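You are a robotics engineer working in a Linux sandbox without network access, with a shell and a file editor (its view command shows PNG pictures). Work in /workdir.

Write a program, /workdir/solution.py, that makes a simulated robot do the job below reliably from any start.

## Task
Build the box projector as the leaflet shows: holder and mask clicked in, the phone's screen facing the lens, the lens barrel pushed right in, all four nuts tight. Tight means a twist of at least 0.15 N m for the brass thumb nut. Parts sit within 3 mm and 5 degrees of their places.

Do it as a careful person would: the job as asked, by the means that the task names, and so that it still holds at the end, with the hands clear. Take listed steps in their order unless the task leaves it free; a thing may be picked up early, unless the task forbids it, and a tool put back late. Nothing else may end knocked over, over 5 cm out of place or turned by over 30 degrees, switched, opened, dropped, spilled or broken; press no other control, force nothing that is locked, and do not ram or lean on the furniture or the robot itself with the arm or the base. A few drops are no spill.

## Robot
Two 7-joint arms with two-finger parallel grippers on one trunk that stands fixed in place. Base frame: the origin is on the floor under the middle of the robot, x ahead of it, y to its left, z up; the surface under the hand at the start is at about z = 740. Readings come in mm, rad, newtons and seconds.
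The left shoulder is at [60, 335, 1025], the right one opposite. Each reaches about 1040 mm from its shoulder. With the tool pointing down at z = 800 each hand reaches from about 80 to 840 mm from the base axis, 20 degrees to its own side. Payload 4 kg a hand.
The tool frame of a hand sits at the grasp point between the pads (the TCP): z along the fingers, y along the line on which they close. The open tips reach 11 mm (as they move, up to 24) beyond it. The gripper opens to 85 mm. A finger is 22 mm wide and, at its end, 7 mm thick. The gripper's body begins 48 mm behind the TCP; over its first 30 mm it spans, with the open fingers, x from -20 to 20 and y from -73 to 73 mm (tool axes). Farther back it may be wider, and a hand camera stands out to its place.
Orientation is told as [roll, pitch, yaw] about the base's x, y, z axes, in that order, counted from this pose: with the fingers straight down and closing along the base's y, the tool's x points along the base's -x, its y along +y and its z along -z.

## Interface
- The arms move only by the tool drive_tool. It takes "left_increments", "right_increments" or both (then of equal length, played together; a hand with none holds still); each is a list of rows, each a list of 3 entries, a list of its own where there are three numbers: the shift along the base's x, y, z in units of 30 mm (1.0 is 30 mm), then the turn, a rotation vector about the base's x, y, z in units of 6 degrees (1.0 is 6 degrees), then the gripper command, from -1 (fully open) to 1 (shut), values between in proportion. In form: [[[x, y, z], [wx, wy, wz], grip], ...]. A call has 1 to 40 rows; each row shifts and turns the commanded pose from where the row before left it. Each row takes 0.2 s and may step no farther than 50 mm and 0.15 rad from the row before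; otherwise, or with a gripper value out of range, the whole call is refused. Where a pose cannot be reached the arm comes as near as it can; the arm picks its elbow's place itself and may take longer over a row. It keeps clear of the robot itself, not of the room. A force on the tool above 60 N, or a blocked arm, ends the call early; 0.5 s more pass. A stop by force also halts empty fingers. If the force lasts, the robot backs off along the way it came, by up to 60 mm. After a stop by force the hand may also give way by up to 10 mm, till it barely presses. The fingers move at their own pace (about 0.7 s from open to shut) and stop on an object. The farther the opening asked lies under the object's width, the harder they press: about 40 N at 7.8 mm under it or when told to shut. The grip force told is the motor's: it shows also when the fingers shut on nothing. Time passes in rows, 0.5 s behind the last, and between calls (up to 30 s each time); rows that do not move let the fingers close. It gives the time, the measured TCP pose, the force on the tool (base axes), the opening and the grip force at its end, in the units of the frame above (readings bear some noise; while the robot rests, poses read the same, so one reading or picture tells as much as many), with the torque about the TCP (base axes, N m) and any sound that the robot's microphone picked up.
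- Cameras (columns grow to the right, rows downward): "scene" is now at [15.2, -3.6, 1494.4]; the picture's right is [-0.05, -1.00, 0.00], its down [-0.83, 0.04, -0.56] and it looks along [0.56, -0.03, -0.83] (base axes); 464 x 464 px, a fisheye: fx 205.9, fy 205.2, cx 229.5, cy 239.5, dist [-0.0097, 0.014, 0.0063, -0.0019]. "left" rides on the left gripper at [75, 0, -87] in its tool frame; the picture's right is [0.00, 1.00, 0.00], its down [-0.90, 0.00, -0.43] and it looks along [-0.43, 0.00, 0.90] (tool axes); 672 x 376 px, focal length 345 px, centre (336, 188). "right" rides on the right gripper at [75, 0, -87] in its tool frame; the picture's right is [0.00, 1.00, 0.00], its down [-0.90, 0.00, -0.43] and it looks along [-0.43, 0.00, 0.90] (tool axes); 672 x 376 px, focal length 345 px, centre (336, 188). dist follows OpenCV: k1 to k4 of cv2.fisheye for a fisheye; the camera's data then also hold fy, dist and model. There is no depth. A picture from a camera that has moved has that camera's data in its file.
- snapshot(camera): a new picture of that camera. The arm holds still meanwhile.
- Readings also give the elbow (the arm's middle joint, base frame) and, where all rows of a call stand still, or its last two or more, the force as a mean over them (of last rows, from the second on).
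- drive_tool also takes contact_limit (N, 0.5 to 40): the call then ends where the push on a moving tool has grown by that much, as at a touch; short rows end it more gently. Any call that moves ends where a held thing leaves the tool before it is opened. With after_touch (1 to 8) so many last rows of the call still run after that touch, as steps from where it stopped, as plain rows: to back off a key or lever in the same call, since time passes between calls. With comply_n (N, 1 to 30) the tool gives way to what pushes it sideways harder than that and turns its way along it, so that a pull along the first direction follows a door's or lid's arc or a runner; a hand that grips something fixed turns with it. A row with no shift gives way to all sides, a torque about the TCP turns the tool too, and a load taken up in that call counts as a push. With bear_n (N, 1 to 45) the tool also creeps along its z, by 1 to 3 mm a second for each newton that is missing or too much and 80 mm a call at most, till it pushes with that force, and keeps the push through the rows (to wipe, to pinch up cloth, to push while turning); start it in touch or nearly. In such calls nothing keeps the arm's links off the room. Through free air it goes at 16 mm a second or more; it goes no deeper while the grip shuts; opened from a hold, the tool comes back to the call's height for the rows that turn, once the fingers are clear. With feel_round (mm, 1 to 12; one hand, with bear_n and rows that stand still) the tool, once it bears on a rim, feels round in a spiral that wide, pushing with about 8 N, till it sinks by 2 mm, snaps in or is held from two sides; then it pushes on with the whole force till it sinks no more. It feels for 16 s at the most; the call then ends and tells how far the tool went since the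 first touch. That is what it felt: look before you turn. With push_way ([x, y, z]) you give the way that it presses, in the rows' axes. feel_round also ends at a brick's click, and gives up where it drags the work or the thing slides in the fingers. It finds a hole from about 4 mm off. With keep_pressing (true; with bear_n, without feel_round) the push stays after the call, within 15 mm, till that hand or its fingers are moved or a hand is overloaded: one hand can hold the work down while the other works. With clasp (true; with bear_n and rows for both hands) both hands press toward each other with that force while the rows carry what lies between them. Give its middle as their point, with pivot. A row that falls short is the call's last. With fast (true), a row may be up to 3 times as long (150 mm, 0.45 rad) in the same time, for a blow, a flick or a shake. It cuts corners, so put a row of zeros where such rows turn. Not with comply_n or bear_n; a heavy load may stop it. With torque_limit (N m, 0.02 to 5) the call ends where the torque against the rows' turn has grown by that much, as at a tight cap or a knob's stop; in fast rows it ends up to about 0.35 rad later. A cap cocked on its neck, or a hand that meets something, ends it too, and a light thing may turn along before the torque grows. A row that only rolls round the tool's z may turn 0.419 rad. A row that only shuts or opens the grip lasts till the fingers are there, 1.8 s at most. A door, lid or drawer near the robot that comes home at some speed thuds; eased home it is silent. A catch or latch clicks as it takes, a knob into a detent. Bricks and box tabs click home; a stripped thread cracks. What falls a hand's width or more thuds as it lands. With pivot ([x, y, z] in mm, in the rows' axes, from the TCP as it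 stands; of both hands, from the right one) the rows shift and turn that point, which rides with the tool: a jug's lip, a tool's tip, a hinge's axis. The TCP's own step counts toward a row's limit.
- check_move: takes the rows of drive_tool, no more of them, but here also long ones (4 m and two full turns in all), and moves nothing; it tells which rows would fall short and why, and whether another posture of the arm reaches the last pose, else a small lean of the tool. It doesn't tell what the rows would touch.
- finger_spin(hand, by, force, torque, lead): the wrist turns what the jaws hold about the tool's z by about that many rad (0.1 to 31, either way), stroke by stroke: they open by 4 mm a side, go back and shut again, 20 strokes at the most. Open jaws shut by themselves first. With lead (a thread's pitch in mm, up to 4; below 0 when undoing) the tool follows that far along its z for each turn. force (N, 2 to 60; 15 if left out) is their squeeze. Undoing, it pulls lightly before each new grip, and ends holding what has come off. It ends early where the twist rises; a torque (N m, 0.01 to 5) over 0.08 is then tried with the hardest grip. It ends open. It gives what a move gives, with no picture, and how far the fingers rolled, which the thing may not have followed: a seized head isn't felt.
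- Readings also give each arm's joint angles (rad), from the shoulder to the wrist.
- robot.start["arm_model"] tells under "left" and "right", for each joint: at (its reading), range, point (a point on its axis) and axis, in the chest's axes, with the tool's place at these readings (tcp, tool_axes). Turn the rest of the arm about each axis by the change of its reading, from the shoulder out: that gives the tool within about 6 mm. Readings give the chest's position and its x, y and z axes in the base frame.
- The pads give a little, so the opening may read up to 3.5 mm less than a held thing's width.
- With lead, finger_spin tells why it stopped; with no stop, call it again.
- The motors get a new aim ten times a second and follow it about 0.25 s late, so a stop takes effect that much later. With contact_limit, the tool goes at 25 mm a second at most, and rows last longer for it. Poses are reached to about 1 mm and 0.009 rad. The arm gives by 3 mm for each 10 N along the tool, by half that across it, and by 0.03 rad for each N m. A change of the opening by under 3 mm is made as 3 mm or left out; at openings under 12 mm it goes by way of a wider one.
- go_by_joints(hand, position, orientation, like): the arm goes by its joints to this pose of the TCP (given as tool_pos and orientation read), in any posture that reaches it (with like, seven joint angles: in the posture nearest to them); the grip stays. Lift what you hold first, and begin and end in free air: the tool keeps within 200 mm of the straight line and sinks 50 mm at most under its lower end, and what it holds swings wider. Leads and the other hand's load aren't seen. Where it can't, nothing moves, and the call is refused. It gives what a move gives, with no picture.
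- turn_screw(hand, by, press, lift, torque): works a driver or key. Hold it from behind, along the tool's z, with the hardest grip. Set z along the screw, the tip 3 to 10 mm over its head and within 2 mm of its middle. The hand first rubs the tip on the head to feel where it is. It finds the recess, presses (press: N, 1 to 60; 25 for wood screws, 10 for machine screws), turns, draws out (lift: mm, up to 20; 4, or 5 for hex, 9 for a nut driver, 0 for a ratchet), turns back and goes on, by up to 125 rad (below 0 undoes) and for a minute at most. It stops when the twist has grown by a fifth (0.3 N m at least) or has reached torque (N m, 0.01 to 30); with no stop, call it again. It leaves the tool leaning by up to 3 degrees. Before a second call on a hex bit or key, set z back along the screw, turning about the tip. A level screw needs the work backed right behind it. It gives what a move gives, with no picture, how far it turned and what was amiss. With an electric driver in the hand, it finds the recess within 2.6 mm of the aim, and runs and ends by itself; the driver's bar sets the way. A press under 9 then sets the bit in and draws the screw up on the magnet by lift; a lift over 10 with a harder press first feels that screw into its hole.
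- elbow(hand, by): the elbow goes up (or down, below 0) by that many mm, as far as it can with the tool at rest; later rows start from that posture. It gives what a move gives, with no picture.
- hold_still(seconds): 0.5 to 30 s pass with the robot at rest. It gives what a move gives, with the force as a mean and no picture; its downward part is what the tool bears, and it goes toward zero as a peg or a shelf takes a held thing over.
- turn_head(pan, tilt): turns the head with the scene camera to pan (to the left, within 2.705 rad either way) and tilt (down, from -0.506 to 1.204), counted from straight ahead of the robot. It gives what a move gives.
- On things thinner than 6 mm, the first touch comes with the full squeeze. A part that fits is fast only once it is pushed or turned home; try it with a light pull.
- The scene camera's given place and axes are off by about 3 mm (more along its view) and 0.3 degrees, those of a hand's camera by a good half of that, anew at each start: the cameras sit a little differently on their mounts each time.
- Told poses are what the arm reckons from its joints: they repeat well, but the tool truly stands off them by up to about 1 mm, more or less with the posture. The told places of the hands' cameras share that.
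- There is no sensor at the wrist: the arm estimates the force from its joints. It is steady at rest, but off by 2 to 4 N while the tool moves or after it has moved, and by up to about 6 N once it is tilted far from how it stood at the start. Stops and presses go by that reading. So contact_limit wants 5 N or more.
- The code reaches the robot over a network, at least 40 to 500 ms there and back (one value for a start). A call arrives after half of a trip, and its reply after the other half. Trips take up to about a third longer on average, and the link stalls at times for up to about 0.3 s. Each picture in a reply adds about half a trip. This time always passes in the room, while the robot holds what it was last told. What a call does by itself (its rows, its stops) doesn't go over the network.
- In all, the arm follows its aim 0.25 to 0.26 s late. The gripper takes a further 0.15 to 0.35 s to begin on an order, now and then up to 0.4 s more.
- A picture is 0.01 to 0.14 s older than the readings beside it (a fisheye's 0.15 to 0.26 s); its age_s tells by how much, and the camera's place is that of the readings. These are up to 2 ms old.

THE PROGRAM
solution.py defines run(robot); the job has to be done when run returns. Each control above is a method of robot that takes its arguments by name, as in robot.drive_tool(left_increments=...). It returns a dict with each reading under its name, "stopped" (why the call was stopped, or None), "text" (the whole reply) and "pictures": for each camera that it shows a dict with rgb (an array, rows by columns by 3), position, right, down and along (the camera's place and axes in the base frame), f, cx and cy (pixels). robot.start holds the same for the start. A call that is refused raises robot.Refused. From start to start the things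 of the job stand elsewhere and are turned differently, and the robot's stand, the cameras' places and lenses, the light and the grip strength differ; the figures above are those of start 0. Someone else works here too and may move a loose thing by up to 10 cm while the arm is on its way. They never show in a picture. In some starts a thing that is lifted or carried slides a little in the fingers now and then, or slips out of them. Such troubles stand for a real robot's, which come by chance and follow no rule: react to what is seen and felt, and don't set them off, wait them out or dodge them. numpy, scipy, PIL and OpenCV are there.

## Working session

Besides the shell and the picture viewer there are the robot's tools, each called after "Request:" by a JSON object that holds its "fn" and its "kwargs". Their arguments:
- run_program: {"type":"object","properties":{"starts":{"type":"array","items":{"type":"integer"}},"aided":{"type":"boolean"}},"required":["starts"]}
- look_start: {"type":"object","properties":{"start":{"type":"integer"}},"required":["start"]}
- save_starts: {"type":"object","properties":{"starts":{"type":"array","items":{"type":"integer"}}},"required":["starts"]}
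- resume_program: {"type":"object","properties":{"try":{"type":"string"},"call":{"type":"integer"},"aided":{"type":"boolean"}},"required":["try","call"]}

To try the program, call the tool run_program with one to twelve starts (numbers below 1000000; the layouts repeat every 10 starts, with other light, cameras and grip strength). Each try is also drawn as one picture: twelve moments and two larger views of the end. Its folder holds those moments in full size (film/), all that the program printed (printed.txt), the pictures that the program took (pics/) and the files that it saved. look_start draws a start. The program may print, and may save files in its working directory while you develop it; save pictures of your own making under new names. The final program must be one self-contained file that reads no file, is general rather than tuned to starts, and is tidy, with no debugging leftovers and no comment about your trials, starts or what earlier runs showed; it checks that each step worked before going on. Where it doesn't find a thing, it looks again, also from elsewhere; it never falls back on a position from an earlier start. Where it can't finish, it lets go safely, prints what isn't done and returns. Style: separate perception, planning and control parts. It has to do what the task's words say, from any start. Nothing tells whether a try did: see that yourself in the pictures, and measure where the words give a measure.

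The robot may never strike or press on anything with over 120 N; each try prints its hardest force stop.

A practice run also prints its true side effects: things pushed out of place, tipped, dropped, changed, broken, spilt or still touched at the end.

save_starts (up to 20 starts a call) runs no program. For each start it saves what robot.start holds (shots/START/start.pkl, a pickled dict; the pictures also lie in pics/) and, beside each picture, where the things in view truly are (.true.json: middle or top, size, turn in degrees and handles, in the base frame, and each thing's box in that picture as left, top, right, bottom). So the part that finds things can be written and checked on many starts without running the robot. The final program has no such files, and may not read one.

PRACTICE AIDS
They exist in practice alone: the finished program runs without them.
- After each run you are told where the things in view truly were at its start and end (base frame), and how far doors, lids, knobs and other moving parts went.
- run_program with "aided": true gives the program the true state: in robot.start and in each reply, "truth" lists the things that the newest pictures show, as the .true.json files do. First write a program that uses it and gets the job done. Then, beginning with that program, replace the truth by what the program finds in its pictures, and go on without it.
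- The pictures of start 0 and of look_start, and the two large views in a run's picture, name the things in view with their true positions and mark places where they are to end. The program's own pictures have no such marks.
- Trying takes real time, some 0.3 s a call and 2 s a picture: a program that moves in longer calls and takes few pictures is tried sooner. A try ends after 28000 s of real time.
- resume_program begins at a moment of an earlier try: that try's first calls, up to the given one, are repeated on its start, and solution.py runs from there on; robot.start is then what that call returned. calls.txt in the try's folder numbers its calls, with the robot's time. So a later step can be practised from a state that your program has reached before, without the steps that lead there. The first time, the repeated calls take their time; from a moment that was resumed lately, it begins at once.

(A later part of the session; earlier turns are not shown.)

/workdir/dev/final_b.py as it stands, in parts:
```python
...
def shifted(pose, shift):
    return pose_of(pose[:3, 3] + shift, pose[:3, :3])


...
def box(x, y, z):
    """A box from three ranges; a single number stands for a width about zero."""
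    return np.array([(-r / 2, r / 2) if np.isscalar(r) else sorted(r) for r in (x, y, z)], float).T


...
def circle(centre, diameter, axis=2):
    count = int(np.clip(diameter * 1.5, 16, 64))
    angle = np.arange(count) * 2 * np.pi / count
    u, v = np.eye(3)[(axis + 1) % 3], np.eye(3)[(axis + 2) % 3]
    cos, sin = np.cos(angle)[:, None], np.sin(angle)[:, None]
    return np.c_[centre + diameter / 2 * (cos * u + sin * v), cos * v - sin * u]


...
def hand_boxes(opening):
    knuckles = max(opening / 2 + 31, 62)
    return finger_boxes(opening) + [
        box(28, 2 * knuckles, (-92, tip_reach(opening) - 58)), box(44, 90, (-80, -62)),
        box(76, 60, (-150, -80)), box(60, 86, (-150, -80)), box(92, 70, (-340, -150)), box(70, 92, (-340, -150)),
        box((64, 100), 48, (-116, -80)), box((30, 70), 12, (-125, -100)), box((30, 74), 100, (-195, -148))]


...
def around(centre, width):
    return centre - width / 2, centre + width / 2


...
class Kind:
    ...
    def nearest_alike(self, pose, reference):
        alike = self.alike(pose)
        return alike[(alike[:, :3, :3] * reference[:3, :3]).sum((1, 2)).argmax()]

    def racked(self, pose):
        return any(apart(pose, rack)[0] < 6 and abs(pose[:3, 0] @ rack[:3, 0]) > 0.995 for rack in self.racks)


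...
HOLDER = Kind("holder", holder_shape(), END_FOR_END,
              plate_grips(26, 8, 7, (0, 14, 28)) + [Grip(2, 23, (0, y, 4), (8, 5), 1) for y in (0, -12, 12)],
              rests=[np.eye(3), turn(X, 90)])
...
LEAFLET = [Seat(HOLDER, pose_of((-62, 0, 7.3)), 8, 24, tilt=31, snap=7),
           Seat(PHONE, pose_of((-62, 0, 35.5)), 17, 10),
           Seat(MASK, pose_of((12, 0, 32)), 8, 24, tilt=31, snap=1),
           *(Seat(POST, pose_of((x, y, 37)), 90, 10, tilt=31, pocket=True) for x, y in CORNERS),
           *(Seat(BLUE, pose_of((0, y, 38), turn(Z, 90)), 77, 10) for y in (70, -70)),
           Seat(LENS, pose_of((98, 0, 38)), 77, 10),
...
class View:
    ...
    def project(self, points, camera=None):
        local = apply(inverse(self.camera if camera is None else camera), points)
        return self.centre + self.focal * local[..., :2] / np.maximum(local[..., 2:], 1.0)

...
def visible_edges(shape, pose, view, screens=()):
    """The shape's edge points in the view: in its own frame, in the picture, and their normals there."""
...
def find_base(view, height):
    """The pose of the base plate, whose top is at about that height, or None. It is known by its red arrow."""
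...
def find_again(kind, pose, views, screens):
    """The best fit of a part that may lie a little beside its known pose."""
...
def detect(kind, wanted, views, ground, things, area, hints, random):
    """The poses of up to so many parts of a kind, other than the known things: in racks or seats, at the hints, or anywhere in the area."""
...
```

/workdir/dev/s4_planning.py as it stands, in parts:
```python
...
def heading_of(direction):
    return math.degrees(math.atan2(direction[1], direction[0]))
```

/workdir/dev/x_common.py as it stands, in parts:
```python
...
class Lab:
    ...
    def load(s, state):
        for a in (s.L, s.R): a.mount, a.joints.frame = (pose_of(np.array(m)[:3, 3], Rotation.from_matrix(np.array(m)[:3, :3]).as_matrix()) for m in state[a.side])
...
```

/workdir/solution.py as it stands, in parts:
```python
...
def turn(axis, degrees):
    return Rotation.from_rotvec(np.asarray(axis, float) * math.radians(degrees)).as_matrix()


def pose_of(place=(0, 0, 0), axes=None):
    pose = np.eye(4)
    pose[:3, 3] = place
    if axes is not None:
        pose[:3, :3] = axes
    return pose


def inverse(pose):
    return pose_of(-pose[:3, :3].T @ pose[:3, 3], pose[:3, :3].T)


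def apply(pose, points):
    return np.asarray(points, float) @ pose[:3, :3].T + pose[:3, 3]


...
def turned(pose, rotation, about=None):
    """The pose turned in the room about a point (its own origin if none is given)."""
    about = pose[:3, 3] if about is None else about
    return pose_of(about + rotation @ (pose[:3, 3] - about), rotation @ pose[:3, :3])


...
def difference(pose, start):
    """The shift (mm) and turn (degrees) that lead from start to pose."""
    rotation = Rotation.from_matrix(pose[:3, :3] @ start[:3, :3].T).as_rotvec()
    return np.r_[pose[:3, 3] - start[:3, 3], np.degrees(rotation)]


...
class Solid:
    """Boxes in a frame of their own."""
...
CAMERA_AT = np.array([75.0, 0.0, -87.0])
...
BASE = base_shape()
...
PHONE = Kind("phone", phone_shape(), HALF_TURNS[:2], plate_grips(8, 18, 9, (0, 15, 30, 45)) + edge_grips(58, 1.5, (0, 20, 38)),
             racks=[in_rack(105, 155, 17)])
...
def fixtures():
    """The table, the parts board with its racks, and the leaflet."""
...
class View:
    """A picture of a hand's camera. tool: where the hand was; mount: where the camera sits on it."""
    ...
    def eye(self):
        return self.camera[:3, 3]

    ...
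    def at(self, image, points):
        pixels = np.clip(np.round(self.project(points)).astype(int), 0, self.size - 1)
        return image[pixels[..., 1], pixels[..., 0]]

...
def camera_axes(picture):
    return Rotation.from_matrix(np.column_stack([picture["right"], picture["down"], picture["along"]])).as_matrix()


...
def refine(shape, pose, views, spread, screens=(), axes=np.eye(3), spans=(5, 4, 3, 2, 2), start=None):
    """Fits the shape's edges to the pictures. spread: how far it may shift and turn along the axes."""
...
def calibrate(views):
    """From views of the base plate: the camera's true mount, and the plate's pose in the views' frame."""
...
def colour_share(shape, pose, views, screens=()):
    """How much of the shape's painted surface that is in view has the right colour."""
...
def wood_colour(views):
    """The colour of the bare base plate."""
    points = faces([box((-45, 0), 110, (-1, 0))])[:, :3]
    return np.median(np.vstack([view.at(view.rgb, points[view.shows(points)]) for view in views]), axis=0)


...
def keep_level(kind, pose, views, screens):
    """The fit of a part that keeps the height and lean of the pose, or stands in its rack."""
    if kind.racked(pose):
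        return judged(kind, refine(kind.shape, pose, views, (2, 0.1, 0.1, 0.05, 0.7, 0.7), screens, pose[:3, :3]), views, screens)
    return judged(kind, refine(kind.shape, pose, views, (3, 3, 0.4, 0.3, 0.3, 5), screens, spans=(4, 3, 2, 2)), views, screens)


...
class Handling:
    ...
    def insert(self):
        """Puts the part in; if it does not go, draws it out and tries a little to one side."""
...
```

View /workdir/pics/v.png

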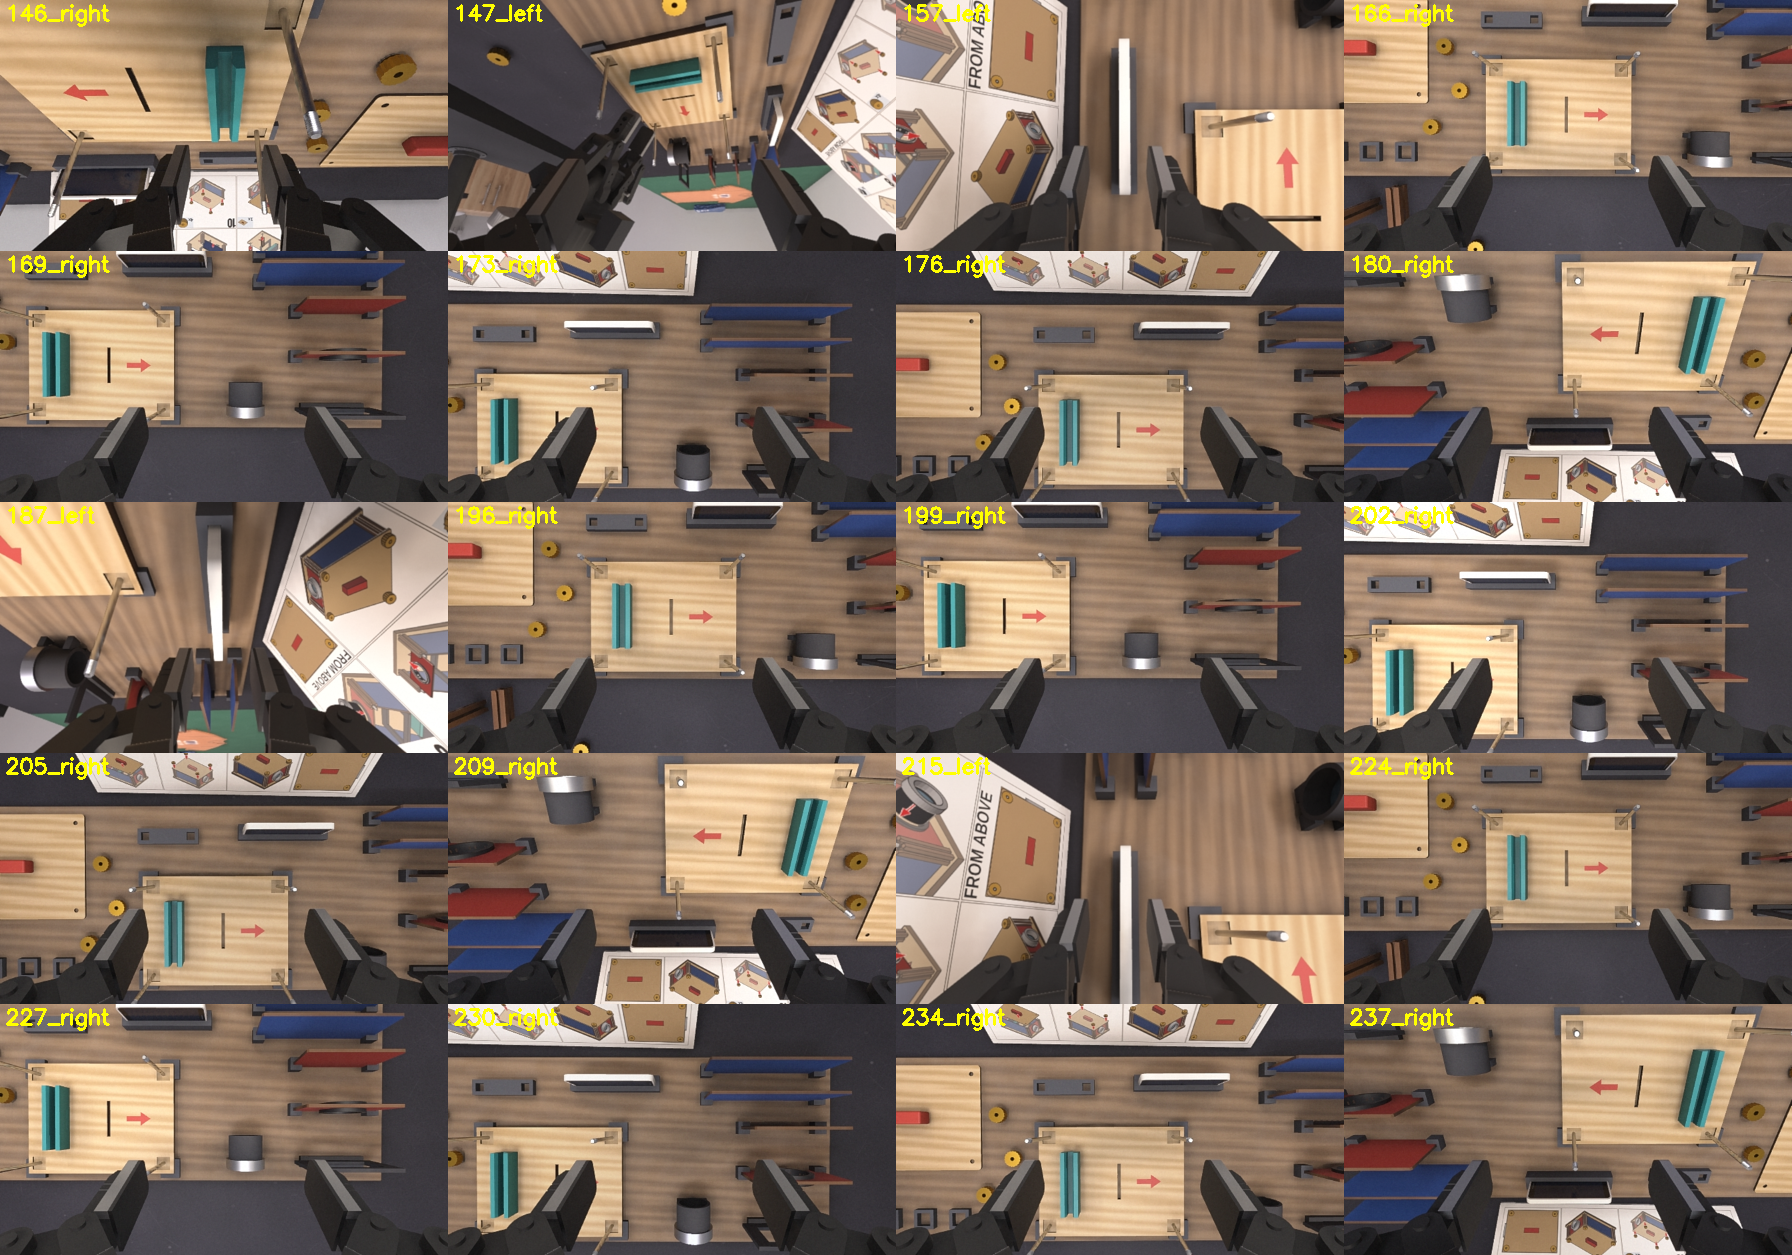

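```bash
cd /workdir/dev; cat > replay298.py <<'E'
import sys,json,glob,cv2,numpy as np
sys.path.insert(0,'/workdir'); sys.dont_write_bytecode=True
from solution import *
import solution as S
MOUNT=pose_of(CAMERA_AT,Rotation.from_matrix(np.column_stack([[0,1,0],[-0.903,0,-0.43],[-0.43,0,0.903]])).as_matrix())
def pic(run,name):
    d=json.load(open(f'/workdir/runs/{run}/pics/{name}.json'))
    d['rgb']=cv2.imread(f'/workdir/runs/{run}/pics/{name}.png')[...,::-1].copy()
    return d
def told(d): return pose_of(d['position'],camera_axes(d))@inverse(MOUNT)
def names(run,side):
    return sorted((f.split('/')[-1][:-4] for f in glob.glob(f'/workdir/runs/{run}/pics/*_{side}.png')),key=lambda n:int(n.split('_')[0]))
def calib(run,side,ns,base):
    ds=[pic(run,n) for n in ns]
    views=[View(d,inverse(base)@told(d),MOUNT,85) for d in ds]
    mount,plate=calibrate(views)
    for v in views: v.mount,v.tool=mount,inverse(plate)@v.tool
    return mount,base@plate,wood_colour(views)
if __name__=='__main__':
    run='034_start298'
    base=pose_of((610,155,761),turn(Z,-90))
    mount,frame,wood=calib(run,'left',['006_left','010_left','016_left','021_left','025_left'],base)
    print(wood,frame[:3,3])
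    print('right',calib(run,'right',['032_right','036_right','042_right','046_right','049_right'],base)[2])
    scr=[Solid(BASE.boxes,np.eye(4)),*fixtures()]
    for n in '157 187 215 244 272 300 328 355 382 386 413 440 468'.split():
        d=pic(run,n+'_left'); v=View(d,inverse(frame)@told(d),mount,32,wood)
        for pose in (PHONE.racks[0],turned(PHONE.racks[0],turn(Z,180))):
            f=refine(PHONE.shape,pose,[v],(2,0.1,0.1,0.05,0.7,0.7),scr,pose[:3,:3])
            print(n,'edges %.2f n %d'%(f.quality,f.count),'colour %.2f'%colour_share(PHONE.shape,f.pose,[v],scr),'judged %.2f'%keep_level(PHONE,pose,[v],scr).quality,difference(f.pose,pose).round(1),end=' | ')
        p=apply(f.pose,[(0,0,29),(0,20,29),(0,-20,29)]); c=v.at(v.rgb,p).astype(float)
        l=np.log((c+3)/(wood+3)); print(c[0],(l[:,0]-l[:,1]).round(2),(l[:,2]-l[:,1]).round(2),l.mean(1).round(2))
E
OMP_NUM_THREADS=1 python replay298.py
```

```text
[218. 177. 134.] [610.27582413 154.44877318 761.88118859]
right [219. 183. 141.]
157 edges 0.72 n 165 colour 0.95 judged 0.72 [-0.1  0.7  0.   1.5  0.  -0. ] | 157 edges 0.62 n 188 colour 0.95 judged 0.62 [-0.1  0.7  0.   0.3 -0.  -0.1] | [254. 254. 247.] [-0.21 -0.18 -0.2 ] [0.25 0.24 0.25] [0.37 0.35 0.37]
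187 edges 0.71 n 178 colour 0.93 judged 0.71 [-0.   0.5  0.   0.5 -0.   0. ] | 187 edges 0.69 n 190 colour 0.93 judged 0.69 [-0.   0.8  0.  -0.2  0.   0.1] | [254. 254. 254.] [-0.21 -0.21 -0.21] [0.27 0.27 0.27] [0.38 0.38 0.38]
215 edges 0.74 n 135 colour 0.94 judged 0.74 [-0.1  1.2 -0.   1.6 -0.   0. ] | 215 edges 0.66 n 149 colour 0.94 judged 0.66 [-0.1  1.4 -0.   0.9 -0.  -0.2] | [247. 235. 227.] [-0.16 -0.14 -0.18] [0.24 0.23 0.24] [0.31 0.17 0.34]
244 edges 0.72 n 165 colour 0.95 judged 0.72 [-0.1  1.1 -0.   2.1  0.   0. ] | 244 edges 0.62 n 188 colour 0.95 judged 0.62 [-0.1  1.1 -0.   0.9  0.  -0. ] | [254. 249. 243.] [-0.19 -0.17 -0.18] [0.25 0.24 0.25] [0.36 0.34 0.35]
272 edges 0.78 n 131 colour 0.88 judged 0.78 [-0.1  0.6 -0.   0.6  0.   0.1] | 272 edges 0.76 n 143 colour 0.88 judged 0.76 [-0.1  0.9 -0.   0.4  0.  -0.1] | [240. 230. 223.] [-0.16 -0.16 -0.17] [0.24 0.24 0.24] [0.28 0.23 0.35]
300 edges 0.79 n 178 colour 0.91 judged 0.79 [-0.1  0.5 -0.   0.5  0.   0.1] | 300 edges 0.68 n 190 colour 0.91 judged 0.68 [-0.1  0.7 -0.  -0.2  0.   0. ] | [255. 255. 255.] [-0.21 -0.21 -0.21] [0.27 0.27 0.27] [0.38 0.38 0.38]
328 edges 0.67 n 128 colour 0.94 judged 0.67 [ 0.1  0.3  0.   0.7  0.  -0. ] | 328 edges 0.70 n 117 colour 0.94 judged 0.70 [ 0.1  0.7 -0.  -0.   0.   0.2] | [226. 216. 208.] [-0.16 -0.15 -0.17] [0.24 0.24 0.24] [0.22 0.2  0.24]
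355 edges 0.63 n 166 colour 0.95 judged 0.63 [-0.1 -0.5  0.  -1.4 -0.  -0. ] | 355 edges 0.62 n 166 colour 0.95 judged 0.62 [-0.1  1.3  0.   0.9 -0.   0. ] | [249. 239. 231.] [-0.16 -0.16 -0.18] [0.24 0.24 0.24] [0.32 0.25 0.35]
382 edges 0.70 n 140 colour 0.94 judged 0.70 [ 0.   0.3  0.   0.4  0.  -0.1] | 382 edges 0.78 n 129 colour 0.94 judged 0.78 [0.  0.6 0.  0.2 0.  0.1] | [245. 233. 224.] [-0.16 -0.15 -0.17] [0.23 0.23 0.24] [0.3  0.16 0.34]
386 edges 0.72 n 139 colour 0.94 judged 0.72 [ 0.2  0.4 -0.   0.4 -0.  -0.1] | 386 edges 0.78 n 128 colour 0.94 judged 0.78 [ 0.2  0.9 -0.   0.5 -0.   0.2] | [253. 239. 230.] [-0.15 -0.15 -0.21] [0.24 0.24 0.27] [0.32 0.1  0.38]
413 edges 0.80 n 132 colour 0.89 judged 0.80 [-0.1  0.7  0.   1.   0.   0.1] | 413 edges 0.75 n 144 colour 0.89 judged 0.75 [-0.1  1.   0.   0.9  0.  -0.1] | [237. 227. 219.] [-0.16 -0.16 -0.16] [0.24 0.24 0.24] [0.27 0.21 0.32]
440 edges 0.69 n 176 colour 0.92 judged 0.69 [-0.   0.3  0.   0.4  0.  -0.1] | 440 edges 0.70 n 189 colour 0.92 judged 0.70 [-0.   0.7  0.  -0.2  0.   0.1] | [254. 255. 253.] [-0.21 -0.21 -0.21] [0.27 0.27 0.27] [0.38 0.38 0.38]
468 edges 0.68 n 127 colour 0.90 judged 0.68 [-0.   0.1  0.2 -0.9  0.   0.1] | 468 edges 0.64 n 176 colour 0.90 judged 0.64 [-0.   0.5  0.1 -0.3  0.  -0.2] | [255. 255. 249.] [-0.21 -0.11 -0.21] [0.25 0.19 0.27] [0.37 0.21 0.38]
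```

```bash
cd /workdir/dev; cat > replay298b.py <<'E'
from replay298 import *
run='034_start298'
base=pose_of((610,155,761),turn(Z,-90))
mount,frame0,wood=calib(run,'left',['006_left','010_left','016_left','021_left','025_left'],base)
mr,fr,wr=calib(run,'right',['032_right','036_right','042_right','046_right','049_right'],base)
frame=frame0.copy()
ims=[]
for n,r in (('135','133'),('139','138'),('147','146')):
    d=pic(run,n+'_left'); v=View(d,inverse(frame)@told(d),mount,85,wood)
    tool=inverse(fr)@told(pic(run,r+'_right'))
    scr=[*fixtures(),Solid(HOLDER.shape.boxes,LEAFLET[0].pose),Solid(hand_boxes(26 if n!='147' else 42),tool)]
    fit=refine(BASE,np.eye(4),[v],(1.5,1.5,0.7,0.05,0.05,0.2),scr,spans=(5,3,2,2))
    im=cv2.resize(d['rgb'][...,::-1],None,fx=1.4,fy=1.4)
    for pose,col in ((inverse(frame)@frame0,(0,255,0)),(fit.pose,(0,0,255))):
        for p in visible_edges(BASE,pose,v,scr)[1]: cv2.circle(im,tuple(int(x) for x in (p+.5)*1.4),1,col,-1)
    ims.append(im)
    if fit.quality>0.5 and fit.count>20: frame=frame@fit.pose
    print(n,'q %.2f n %d'%(fit.quality,fit.count),difference(fit.pose,np.eye(4)).round(2),'total',difference(inverse(frame0)@frame,np.eye(4)).round(2))
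scr=[Solid(BASE.boxes,np.eye(4)),*fixtures()]
for n in '157 187 215'.split():
    d=pic(run,n+'_left'); v=View(d,inverse(frame)@told(d),mount,32,wood)
    print(n,'tool in calibrated frame',(inverse(frame0)@told(d))[:3,3].round(1),'in drifted',v.tool[:3,3].round(1),'q %.2f'%find_again(PHONE,PHONE.racks[0],[v],scr).quality)
ims.append(ims[0]*0)
cv2.imwrite('/workdir/pics/v.png',np.vstack([np.hstack(ims[:2]),np.hstack(ims[2:])]))
E
OMP_NUM_THREADS=1 python replay298b.py; grep -n "anchor" devlog.py s*.py | grep -v resume | cut -c1-200; grep -h -i "anchor" ../runs/033_start260/log.txt | head -10
```

```text
135 q 0.96 n 400 [-1.16  0.57  0.85 -0.   -0.04  0.02] total [-1.16  0.57  0.85 -0.   -0.04  0.02]
139 q 0.96 n 299 [ 0.2   0.09 -0.17  0.02 -0.02  0.06] total [-0.96  0.66  0.68  0.02 -0.07  0.08]
147 q 0.96 n 390 [-0.09  0.21  0.16 -0.   -0.02 -0.02] total [-1.05  0.87  0.84  0.02 -0.09  0.07]
157 tool in calibrated frame [ 61.8 159.8 111. ] in drifted [ 63.2 158.9 110.1] q 0.69
187 tool in calibrated frame [ 60.7 158.7 110.4] in drifted [ 62.1 157.8 109.4] q 0.84
215 tool in calibrated frame [ 96.5 159.9 103.7] in drifted [ 97.9 159.  102.7] q 0.68
s6_job.py:148:    def anchor(self, arm, view, screens):
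s6_job.py:152:        note("  anchor", arm.side, difference(fit.pose, np.eye(4)), "q %.2f" % fit.quality, fit.count)  #DEV
s6_job.py:180:        self.anchor(arm, views[0], [*screens, part.solid])
s6_job.py:181:        self.anchor(other, views[1], [*screens, part.solid, Solid(arm.hand.boxes, arm.tool)])
[84 232 843 109]   anchor left [-0.2  -0.05  0.21 -0.01 -0.03  0.05] q 0.99 333
[84 232 843 109]   anchor right [-0.03 -0.13  0.65 -0.02 -0.02  0.05] q 0.93 395
[88 241 858 111]   anchor left [ 0.04 -0.19 -0.37  0.01 -0.    0.  ] q 0.99 163
[88 241 858 111]   anchor right [-0.04  0.06  0.11 -0.01  0.    0.  ] q 0.93 325
[95 252 876 111]   anchor left [-0.01  0.18  0.2   0.03 -0.03 -0.03] q 0.98 336
[95 252 876 112]   anchor right [ 0.13 -0.53 -0.   -0.02 -0.01  0.05] q 0.93 308
[115 301 930 115]   anchor left [ 0.07 -0.3  -0.33 -0.02 -0.01 -0.01] q 0.97 309
[115 301 930 115]   anchor right [ 0.22  0.5   0.03  0.   -0.   -0.04] q 0.95 303
[119 308 939 116]   anchor left [-0.16  0.18 -0.09  0.    0.01  0.02] q 0.98 314
[119 308 940 116]   anchor right [ 0.   -0.06  0.05 -0.    0.   -0.02] q 0.94 292
```

View /workdir/pics/v.png

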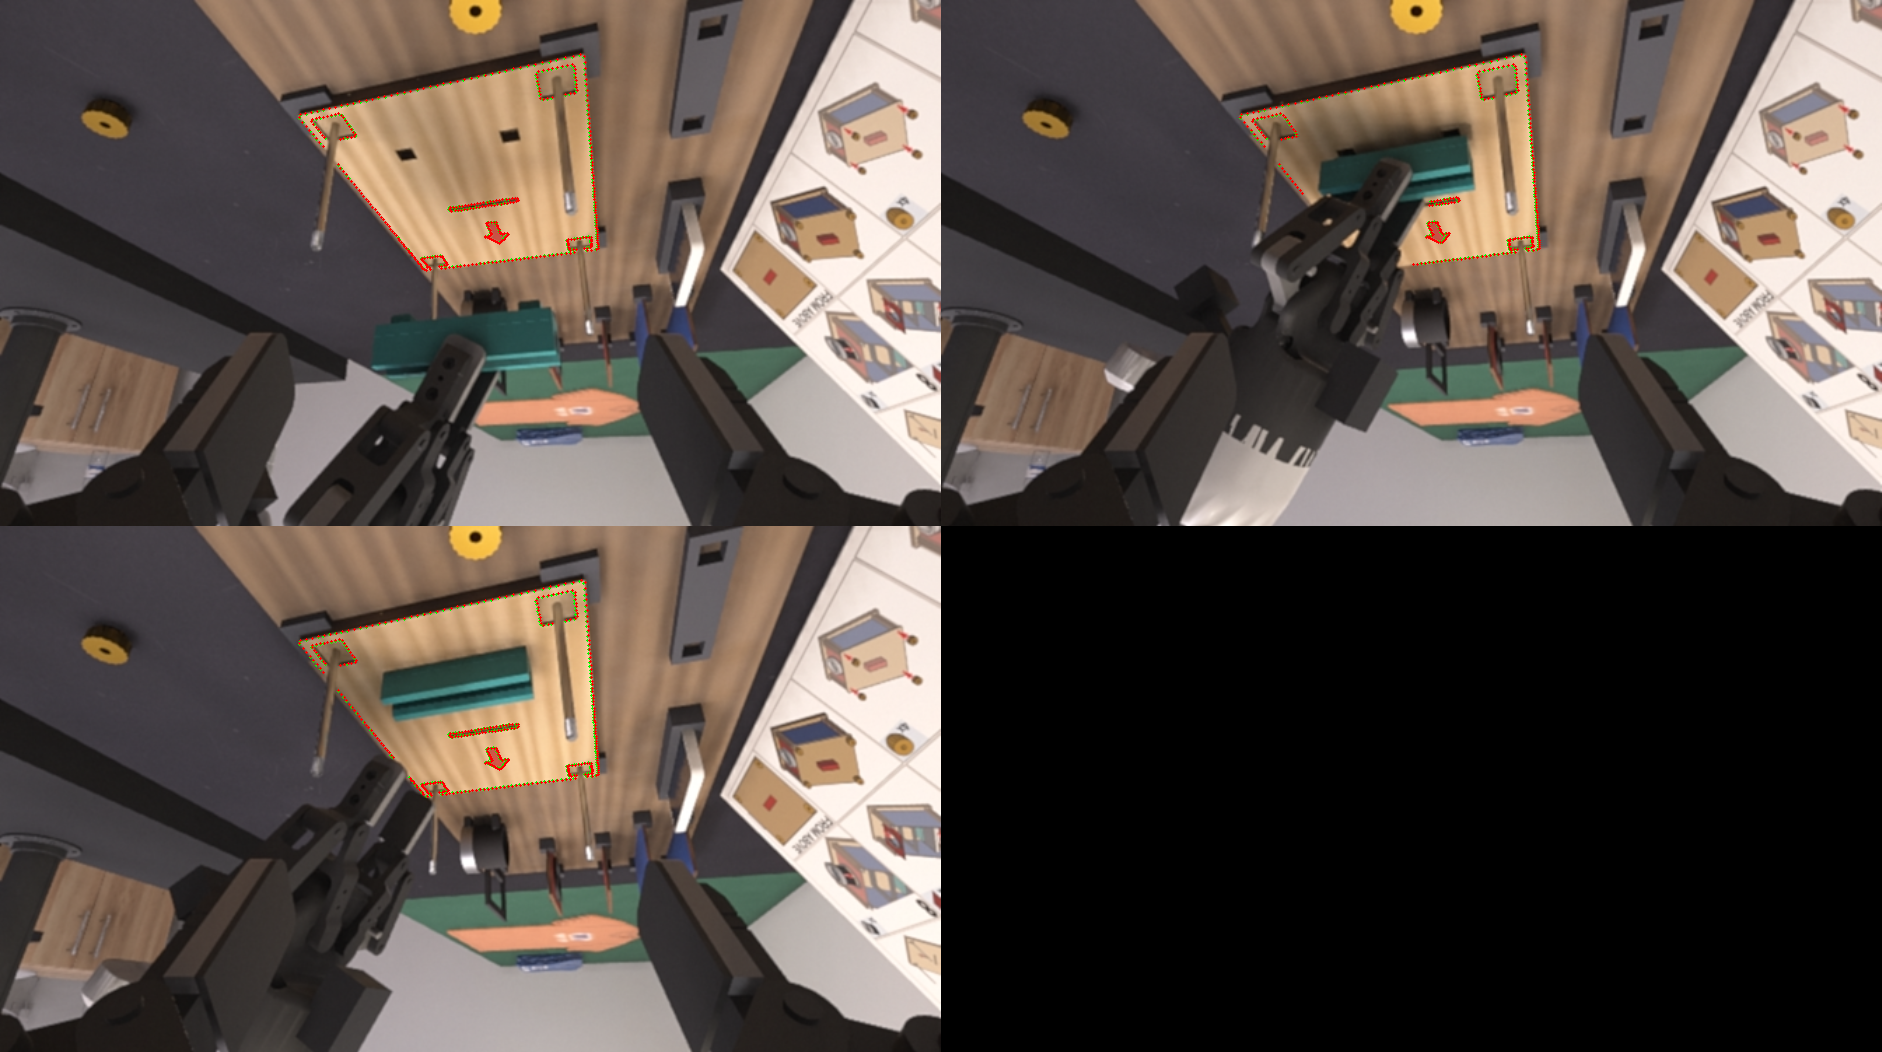

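```bash
cd /workdir/dev; cat > replay298c.py <<'E'
from replay298 import *
run='034_start298'
base=pose_of((610,155,761),turn(Z,-90))
mount,frame0,wood=calib(run,'left',['006_left','010_left','016_left','021_left','025_left'],base)
mr,fr,wr=calib(run,'right',['032_right','036_right','042_right','046_right','049_right'],base)
def V(n,op=85):
    d=pic(run,n)
    return View(d,inverse(frame0)@told(d),mount,op,wood) if 'left' in n else View(d,inverse(fr)@told(d),mr,op,wr)
scr=[Solid(BASE.boxes,np.eye(4)),*fixtures()]
first=[V(n) for n in names(run,'left') if 6<=int(n[:3])<=83]+[V(n) for n in names(run,'right') if 32<=int(n[:3])<=60]
later=[V(n+'_right') for n in '166 169 173 176 180'.split()]
close=V('157_left',32)
ims=[]
for views in (first,later):
    for pose in (PHONE.racks[0],turned(PHONE.racks[0],turn(Z,180))):
        f=keep_level(PHONE,pose,views,scr)
        e=refine(PHONE.shape,pose,views,(2,0.1,0.1,0.05,0.7,0.7),scr,pose[:3,:3])
        c=find_again(PHONE,f.pose,[close],scr)
        print('q %.2f edges %.2f share %.2f'%(f.quality,e.quality,colour_share(PHONE.shape,f.pose,views,scr)),difference(f.pose,pose).round(1),'close %.2f'%c.quality,difference(c.pose,pose).round(1))
    for p in detect(PHONE,1,views,scr,[],box(around(105,480),(-180,215),0),[],np.random.default_rng(0)):
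        c=find_again(PHONE,p,[close],scr)
        print('detect',difference(PHONE.nearest_alike(p,PHONE.racks[0]),PHONE.racks[0]).round(1),PHONE.racked(p),'close %.2f'%c.quality)
for v in (later[2],later[3],later[4],close):
    im=cv2.resize(v.rgb[...,::-1],None,fx=4,fy=4,interpolation=cv2.INTER_CUBIC); raw=im.copy()
    for p in visible_edges(PHONE.shape,PHONE.racks[0],v,scr)[1]: cv2.circle(im,tuple(int(x) for x in (p+.5)*4),1,(0,255,0),-1)
    x,y=(v.project(PHONE.racks[0][:3,3])*4).astype(int); x=np.clip(x,400,im.shape[1]-400); y=np.clip(y,150,im.shape[0]-150)
    ims.append(np.hstack([raw[y-150:y+150,x-400:x+400],im[y-150:y+150,x-400:x+400]]))
cv2.imwrite('/workdir/pics/v.png',np.vstack(ims))
E
OMP_NUM_THREADS=1 python replay298c.py
```

```text
q 0.76 edges 0.76 share 0.96 [-0.   0.  -0.   0.8 -0.   0. ] close 0.72 [-0.1  0.7  0.   1.6  0.   0. ]
q 0.26 edges 0.68 share 0.27 [-0.   0.1 -0.   0.4 -0.  -0.1] close 0.62 [-0.1  0.7 -0.   0.3 -0.  -0.1]
detect [ 0.   0.   0.1  0.8 -0.   0. ] True close 0.72
q 0.84 edges 0.84 share 0.97 [-0.1  0.4 -0.   1.4 -0.   0. ] close 0.72 [-0.1  0.7  0.   1.6 -0.   0. ]
q 0.30 edges 0.71 share 0.29 [-0.1  0.8 -0.1  2.9  0.  -0.1] close 0.63 [-0.1  0.8 -0.1  0.5  0.  -0.1]
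detect [-0.1  0.4  0.1  1.5 -0.   0. ] True close 0.72
```

View /workdir/pics/v.png

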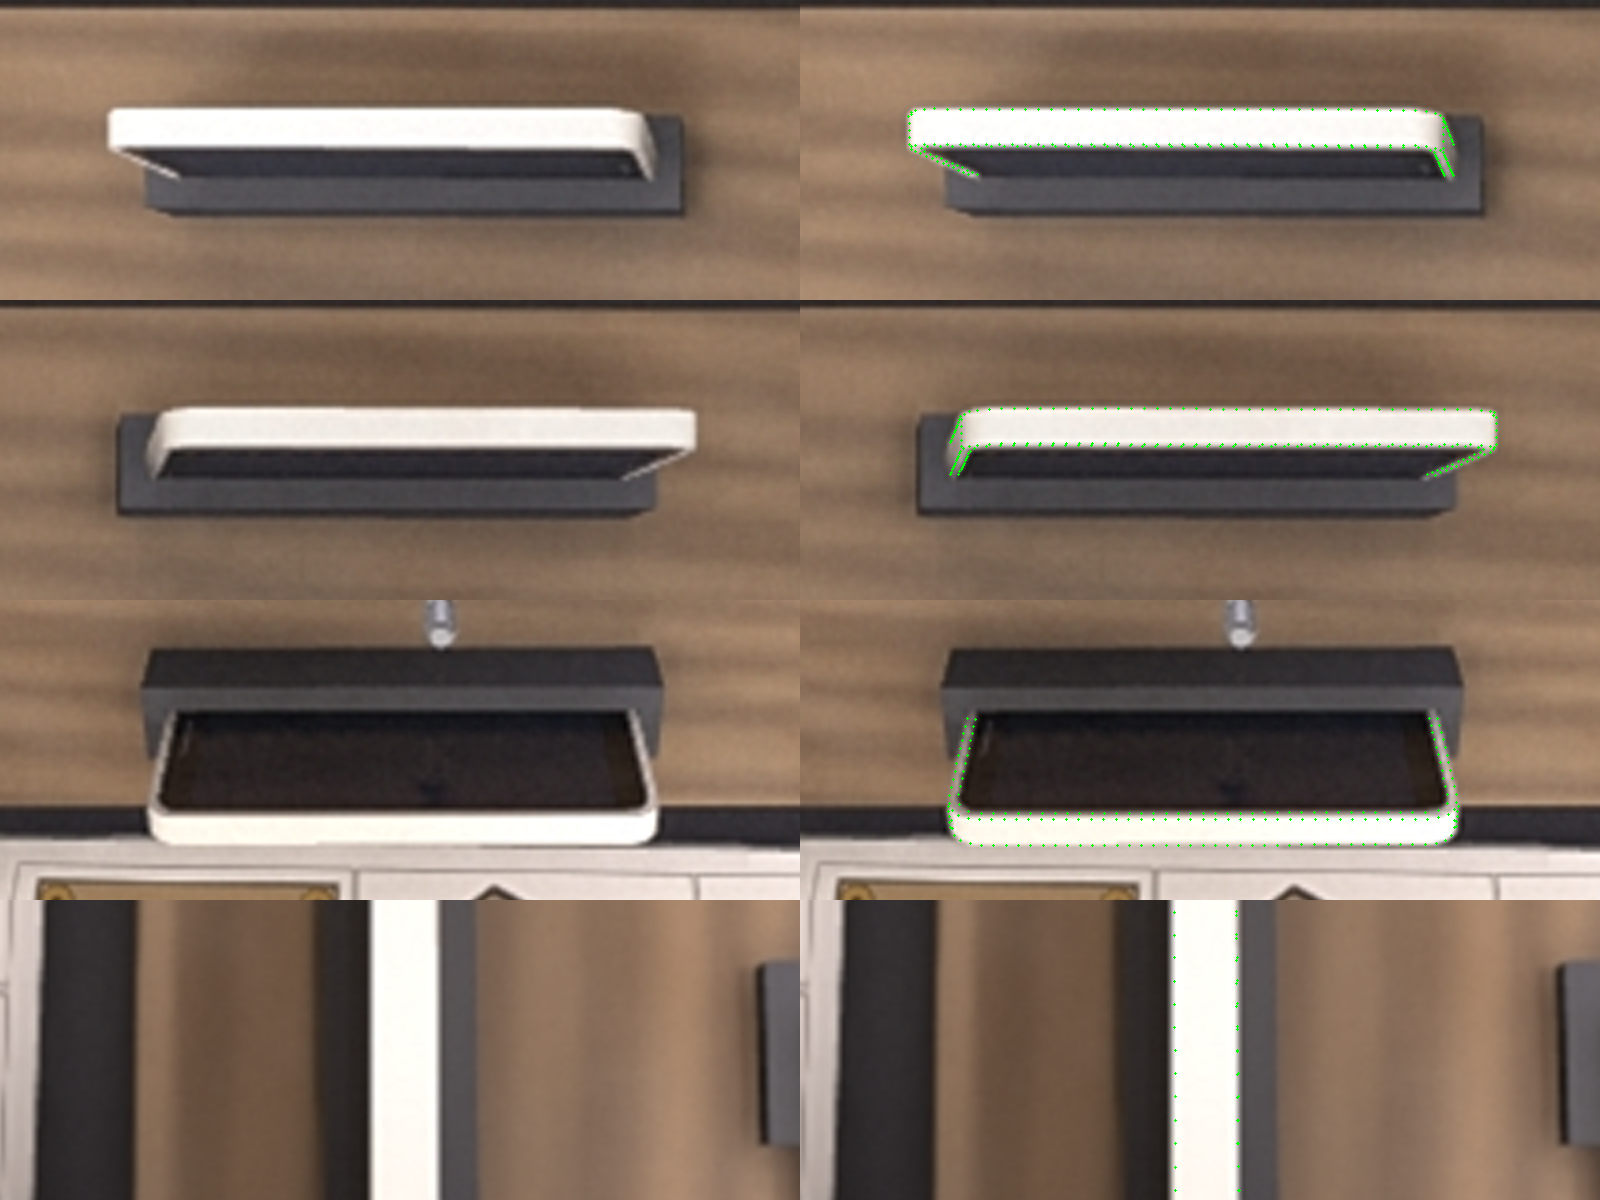

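```bash
cd /workdir/dev; cat > replay298d.py <<'E'
from replay298 import *
run='034_start298'
true=pose_of((610,155,761),turn(Z,-90))
d=pic(run,'001_left'); b=find_base(View(d,told(d),MOUNT,85),761.0)
print('first sighting',difference(b,true).round(2))
base=pose_of(b[:3,3],turn(Z,heading_of(b[:3,0])))
for side,ns in (('left',['006_left','010_left','016_left','021_left','025_left']),('right',['032_right','036_right','042_right','046_right','049_right'])):
  for start in (base,true):
    views=[View(d,inverse(start)@told(d),MOUNT,85) for d in [pic(run,n) for n in ns]]
    for v in views:
        f=refine(BASE,np.eye(4),[v],(6,6,6,0.3,0.3,1),spans=(9,6,4,3,2,2)); print('   q %.2f'%f.quality,f.count,difference(f.pose,np.eye(4)).round(1))
    m,fr,w=calib(run,side,ns,start)
    print(side,'mount',difference(m,MOUNT).round(2),'frame',difference(fr,true).round(2),w)
mount,frame0,wood=calib(run,'left',['006_left','010_left','016_left','021_left','025_left'],base)
for n in names(run,'left'):
    if int(n[:3])>=90: print(n,(inverse(frame0)@told(pic(run,n)))[:3,3].round(1),(inverse(frame0)@told(pic(run,n)))[:3,1].round(4))
E
OMP_NUM_THREADS=1 python replay298d.py
```

```text
first sighting [-3.93 -2.18  2.92 -0.03  0.01 -0.07]
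   q 0.98 430 [-0.4  1.5 -0.1 -0.1 -0.1 -0. ]
   q 0.98 439 [ 0.   5.6  1.1 -0.  -0.  -0.1]
   q 0.99 371 [-3.2  4.6  0.9  0.2  0.1  0. ]
   q 0.50 377 [-2.7 -0.7  0.5  0.   0.1  0. ]
   q 0.98 407 [-0.2  2.   0.8 -0.2 -0.1 -0.1]
left mount [-1.74  1.05  1.75 -0.06 -0.14 -0.05] frame [ 0.05 -0.48  1.5   0.    0.01 -0.09] [218. 177. 134.]
   q 0.98 430 [ 1.8 -2.4  2.8 -0.1 -0.1 -0.1]
   q 0.98 439 [ 2.2  1.6  4.1 -0.  -0.  -0.1]
   q 0.99 371 [-1.   0.6  3.8  0.2  0.1 -0. ]
   q 0.98 379 [-0.5  2.5  3.5 -0.   0.1 -0.1]
   q 0.98 407 [ 2.  -1.9  3.7 -0.2 -0.1 -0.2]
left mount [-2.19  0.93  2.25 -0.06 -0.11 -0.06] frame [ 0.28 -0.55  0.88  0.    0.02 -0.08] [218. 177. 134.]
   q 0.98 431 [-3.4  2.5 -5.   0.1  0.   0.1]
   q 0.97 436 [-3.5  5.  -4.3  0.  -0.   0.1]
   q 0.99 381 [-0.9  5.4 -3.8  0.1  0.1  0.2]
   q 0.99 383 [-0.7  4.9 -4.7  0.   0.2  0.1]
   q 1.00 303 [-0.5  5.4 -3.9 -0.1 -0.1  0.2]
right mount [-1.24 -1.51 -1.22 -0.03  0.02 -0.01] frame [-0.22 -0.14 -0.83  0.01 -0.01  0.03] [219. 183. 141.]
   q 0.98 431 [-1.3 -1.4 -2.1  0.1  0.   0. ]
   q 0.97 436 [-1.3  1.1 -1.4  0.  -0.   0. ]
   q 0.99 381 [ 1.3  1.5 -0.9  0.1  0.1  0.1]
   q 0.99 383 [ 1.5  1.  -1.8  0.   0.1  0. ]
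   q 1.00 303 [ 1.7  1.5 -1.  -0.1 -0.1  0.1]
right mount [-1.25 -1.51 -1.19 -0.03  0.02 -0.01] frame [-0.22 -0.14 -0.86  0.01 -0.01  0.03] [219. 183. 141.]
090_left [-153.2  177.4   82.7] [-0.1224  0.9762  0.179 ]
093_left [-139.6  186.4   44.6] [-0.1224  0.9763  0.1787]
135_left [-198.8   45.4  190.6] [0.2619 0.9651 0.0018]
139_left [-198.8   45.4  190.6] [0.262  0.9651 0.0018]
147_left [-198.8   45.4  190.6] [0.262  0.9651 0.0018]
157_left [ 61.8 160.1 110.4] [-0.005  -1.     -0.0046]
187_left [ 60.7 159.  109.7] [0.0023 0.9998 0.0184]
215_left [ 96.5 160.2 103.1] [ 0.0014 -0.9998 -0.0186]
244_left [ 60.7 159.5 109.7] [-1.000e-04 -9.998e-01 -1.800e-02]
272_left [106.3 159.4 109.5] [0.0026 0.9998 0.0218]
300_left [ 55.5 159.2 114.4] [0.0015 0.9998 0.0195]
328_left [ 47.5 154.5 120.2] [ 9.000e-04 -9.986e-01 -5.360e-02]
355_left [106.  159.2 109. ] [ 0.0029 -0.9998 -0.0208]
382_left [ 67.4 156.1  86. ] [ 0.0025 -0.9982 -0.0603]
386_left [ 70.2 156.8  64.8] [ 0.0027 -0.9982 -0.06  ]
413_left [106.  158.7 109.1] [-0.0035  0.9997  0.0256]
440_left [ 43.  159.2  95.8] [6.000e-04 9.996e-01 2.800e-02]
468_left [ 81.  159.8  87.2] [-0.0031  0.9998  0.0182]
```

```bash
cd /workdir/dev; cat > replay298e.py <<'E'
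from replay298 import *
run='034_start298'
true=pose_of((610,155,761),turn(Z,-90))
d=pic(run,'001_left'); b=find_base(View(d,told(d),MOUNT,85),761.0)
base0=pose_of(b[:3,3],turn(Z,heading_of(b[:3,0])))
rng=np.random.default_rng(0)
mr,fr,wr=calib(run,'right',['032_right','036_right','042_right','046_right','049_right'],true)
ns=['006_left','010_left','016_left','021_left','025_left']
for k in range(14):
    base=shifted(base0,rng.normal(0,0.15,3)*(k>0))
    views=[View(d,inverse(base)@told(d),MOUNT,85) for d in [pic(run,n) for n in ns]]
    qs=[refine(BASE,np.eye(4),[v],(6,6,6,0.3,0.3,1),spans=(9,6,4,3,2,2)).quality for v in views]
    mount,frame,wood=calib(run,'left',ns,base); out=f'{np.round(qs,3)} mount {difference(mount,MOUNT).round(1)} frame {difference(frame,true).round(1)}'
    for n,r in (('135','133'),('139','138'),('147','146')):
        d=pic(run,n+'_left'); v=View(d,inverse(frame)@told(d),mount,85,wood)
        tool=inverse(fr)@told(pic(run,r+'_right'))
        scr=[*fixtures(),Solid(HOLDER.shape.boxes,LEAFLET[0].pose),Solid(hand_boxes(26 if n!='147' else 42),tool)]
        fit=refine(BASE,np.eye(4),[v],(1.5,1.5,0.7,0.05,0.05,0.2),scr,spans=(5,3,2,2))
        if fit.quality>0.5 and fit.count>20: frame=frame@fit.pose
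        out+=' a%.2f'%fit.quality
    d=pic(run,'157_left'); v=View(d,inverse(frame)@told(d),mount,32,wood)
    print(out,difference(frame,true).round(1)[:3],'tool',v.tool[:3,3].round(1),'phone q %.2f'%find_again(PHONE,PHONE.racks[0],[v],[Solid(BASE.boxes,np.eye(4)),*fixtures()]).quality)
E
OMP_NUM_THREADS=1 python replay298e.py
```

```text
[0.984 0.982 0.986 0.495 0.98 ] mount [-1.7  1.   1.7 -0.1 -0.1 -0.1] frame [ 0.  -0.5  1.5  0.   0.  -0.1] a0.96 a0.96 a0.96 [1.4 1.  2. ] tool [ 63.8 158.7 109.7] phone q 0.65
[0.984 0.982 0.986 0.495 0.98 ] mount [-1.7  1.   1.7 -0.1 -0.1 -0.1] frame [ 0.  -0.5  1.5  0.   0.  -0.1] a0.96 a0.96 a0.96 [1.4 1.  2. ] tool [ 63.8 158.7 109.7] phone q 0.65
[0.984 0.982 0.986 0.495 0.98 ] mount [-1.7  1.   1.7 -0.1 -0.1 -0.1] frame [ 0.  -0.5  1.5  0.   0.  -0.1] a0.96 a0.96 a0.96 [1.4 1.  2. ] tool [ 63.8 158.7 109.7] phone q 0.65
[0.984 0.982 0.986 0.495 0.98 ] mount [-1.7  1.   1.7 -0.1 -0.1 -0.1] frame [ 0.  -0.5  1.5  0.   0.  -0.1] a0.96 a0.96 a0.96 [1.4 1.  2. ] tool [ 63.8 158.7 109.7] phone q 0.65
[0.984 0.982 0.986 0.495 0.98 ] mount [-1.7  1.   1.7 -0.1 -0.1 -0.1] frame [ 0.  -0.5  1.5  0.   0.  -0.1] a0.96 a0.96 a0.96 [1.4 1.  2. ] tool [ 63.8 158.7 109.7] phone q 0.65
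[0.984 0.982 0.986 0.495 0.98 ] mount [-1.7  1.   1.7 -0.1 -0.1 -0.1] frame [ 0.  -0.5  1.5  0.   0.  -0.1] a0.96 a0.96 a0.96 [1.4 1.  2. ] tool [ 63.8 158.7 109.7] phone q 0.65
[0.984 0.982 0.986 0.495 0.98 ] mount [-1.7  1.   1.7 -0.1 -0.1 -0.1] frame [ 0.  -0.5  1.5  0.   0.  -0.1] a0.96 a0.96 a0.96 [1.4 1.  2. ] tool [ 63.8 158.7 109.7] phone q 0.65
[0.984 0.982 0.986 0.495 0.98 ] mount [-1.7  1.   1.7 -0.1 -0.1 -0.1] frame [ 0.  -0.5  1.5  0.   0.  -0.1] a0.96 a0.96 a0.96 [1.4 1.  2. ] tool [ 63.8 158.7 109.7] phone q 0.65
[0.984 0.982 0.986 0.495 0.98 ] mount [-1.7  1.   1.8 -0.1 -0.1 -0.1] frame [ 0.  -0.5  1.5  0.   0.  -0.1] a0.96 a0.96 a0.96 [1.4 1.  2. ] tool [ 63.8 158.7 109.7] phone q 0.65
[0.984 0.982 0.986 0.495 0.98 ] mount [-1.7  1.   1.7 -0.1 -0.1 -0.1] frame [ 0.  -0.5  1.5  0.   0.  -0.1] a0.96 a0.96 a0.96 [1.4 1.  2. ] tool [ 63.8 158.7 109.7] phone q 0.65
[0.984 0.982 0.986 0.495 0.98 ] mount [-1.7  1.   1.7 -0.1 -0.1 -0.1] frame [ 0.  -0.5  1.5  0.   0.  -0.1] a0.96 a0.96 a0.96 [1.4 1.  2. ] tool [ 63.8 158.7 109.7] phone q 0.65
[0.984 0.982 0.986 0.495 0.98 ] mount [-1.7  1.   1.7 -0.1 -0.1 -0.1] frame [ 0.  -0.5  1.5  0.   0.  -0.1] a0.96 a0.96 a0.96 [1.4 1.  2. ] tool [ 63.8 158.7 109.7] phone q 0.65
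[0.984 0.982 0.986 0.495 0.98 ] mount [-1.7  1.   1.7 -0.1 -0.1 -0.1] frame [ 0.  -0.5  1.5  0.   0.  -0.1] a0.96 a0.96 a0.96 [1.4 1.  2. ] tool [ 63.8 158.7 109.7] phone q 0.65
[0.984 0.982 0.986 0.444 0.98 ] mount [-1.7  1.   1.7 -0.1 -0.1 -0.1] frame [ 0.  -0.5  1.5  0.   0.  -0.1] a0.96 a0.96 a0.96 [1.4 1.  2. ] tool [ 63.8 158.7 109.7] phone q 0.65
```

```bash
cd /workdir/dev; sed -e 's/^rng=/import inspect; exec(inspect.getsource(S.calibrate).replace("fit.quality > 0.5","fit.quality > 0.4"),S.__dict__); import replay298; replay298.calibrate=S.calibrate\nrng=/' -e 's/range(14)/range(3)/' replay298e.py > replay298f.py; cat >> replay298f.py <<'E'
for n in '157 187 215 244 272 328 382 386'.split():
    d=pic(run,n+'_left'); v=View(d,inverse(frame)@told(d),mount,32,wood)
    print(n,v.tool[:3,3].round(1),'phone q %.2f'%find_again(PHONE,PHONE.racks[0],[v],[Solid(BASE.boxes,np.eye(4)),*fixtures()]).quality)
E
OMP_NUM_THREADS=1 python replay298f.py
```

```text
[0.984 0.982 0.986 0.495 0.98 ] mount [ 1.7  1.5 -4.1 -0.1 -0.1 -0.1] frame [-2.4 -0.7  7.9  0.   0.  -0.1] a0.54 a0.96 a0.96 [3.5 7.1 4.4] tool [ 69.8 156.6 107.3] phone q 0.15
[0.984 0.982 0.986 0.495 0.98 ] mount [ 1.7  1.5 -4.1 -0.1 -0.1 -0.1] frame [-2.4 -0.7  7.9  0.   0.  -0.1] a0.55 a0.96 a0.96 [3.5 7.1 4.4] tool [ 69.8 156.6 107.3] phone q 0.15
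[0.984 0.982 0.986 0.495 0.98 ] mount [ 1.7  1.5 -4.1 -0.1 -0.1 -0.1] frame [-2.4 -0.7  7.9  0.   0.  -0.1] a0.54 a0.96 a0.96 [3.5 7.1 4.4] tool [ 69.8 156.6 107.3] phone q 0.15
157 [ 69.8 156.6 107.3] phone q 0.15
187 [ 68.6 155.5 106.6] phone q 0.71
215 [104.5 156.7  99.9] phone q 0.64
244 [ 68.6 156.  106.6] phone q 0.15
272 [114.2 155.8 106.4] phone q 0.81
328 [ 55.5 151.  117.1] phone q 0.21
382 [ 75.3 152.6  82.9] phone q 0.19
386 [ 78.1 153.2  61.7] phone q 0.17
```

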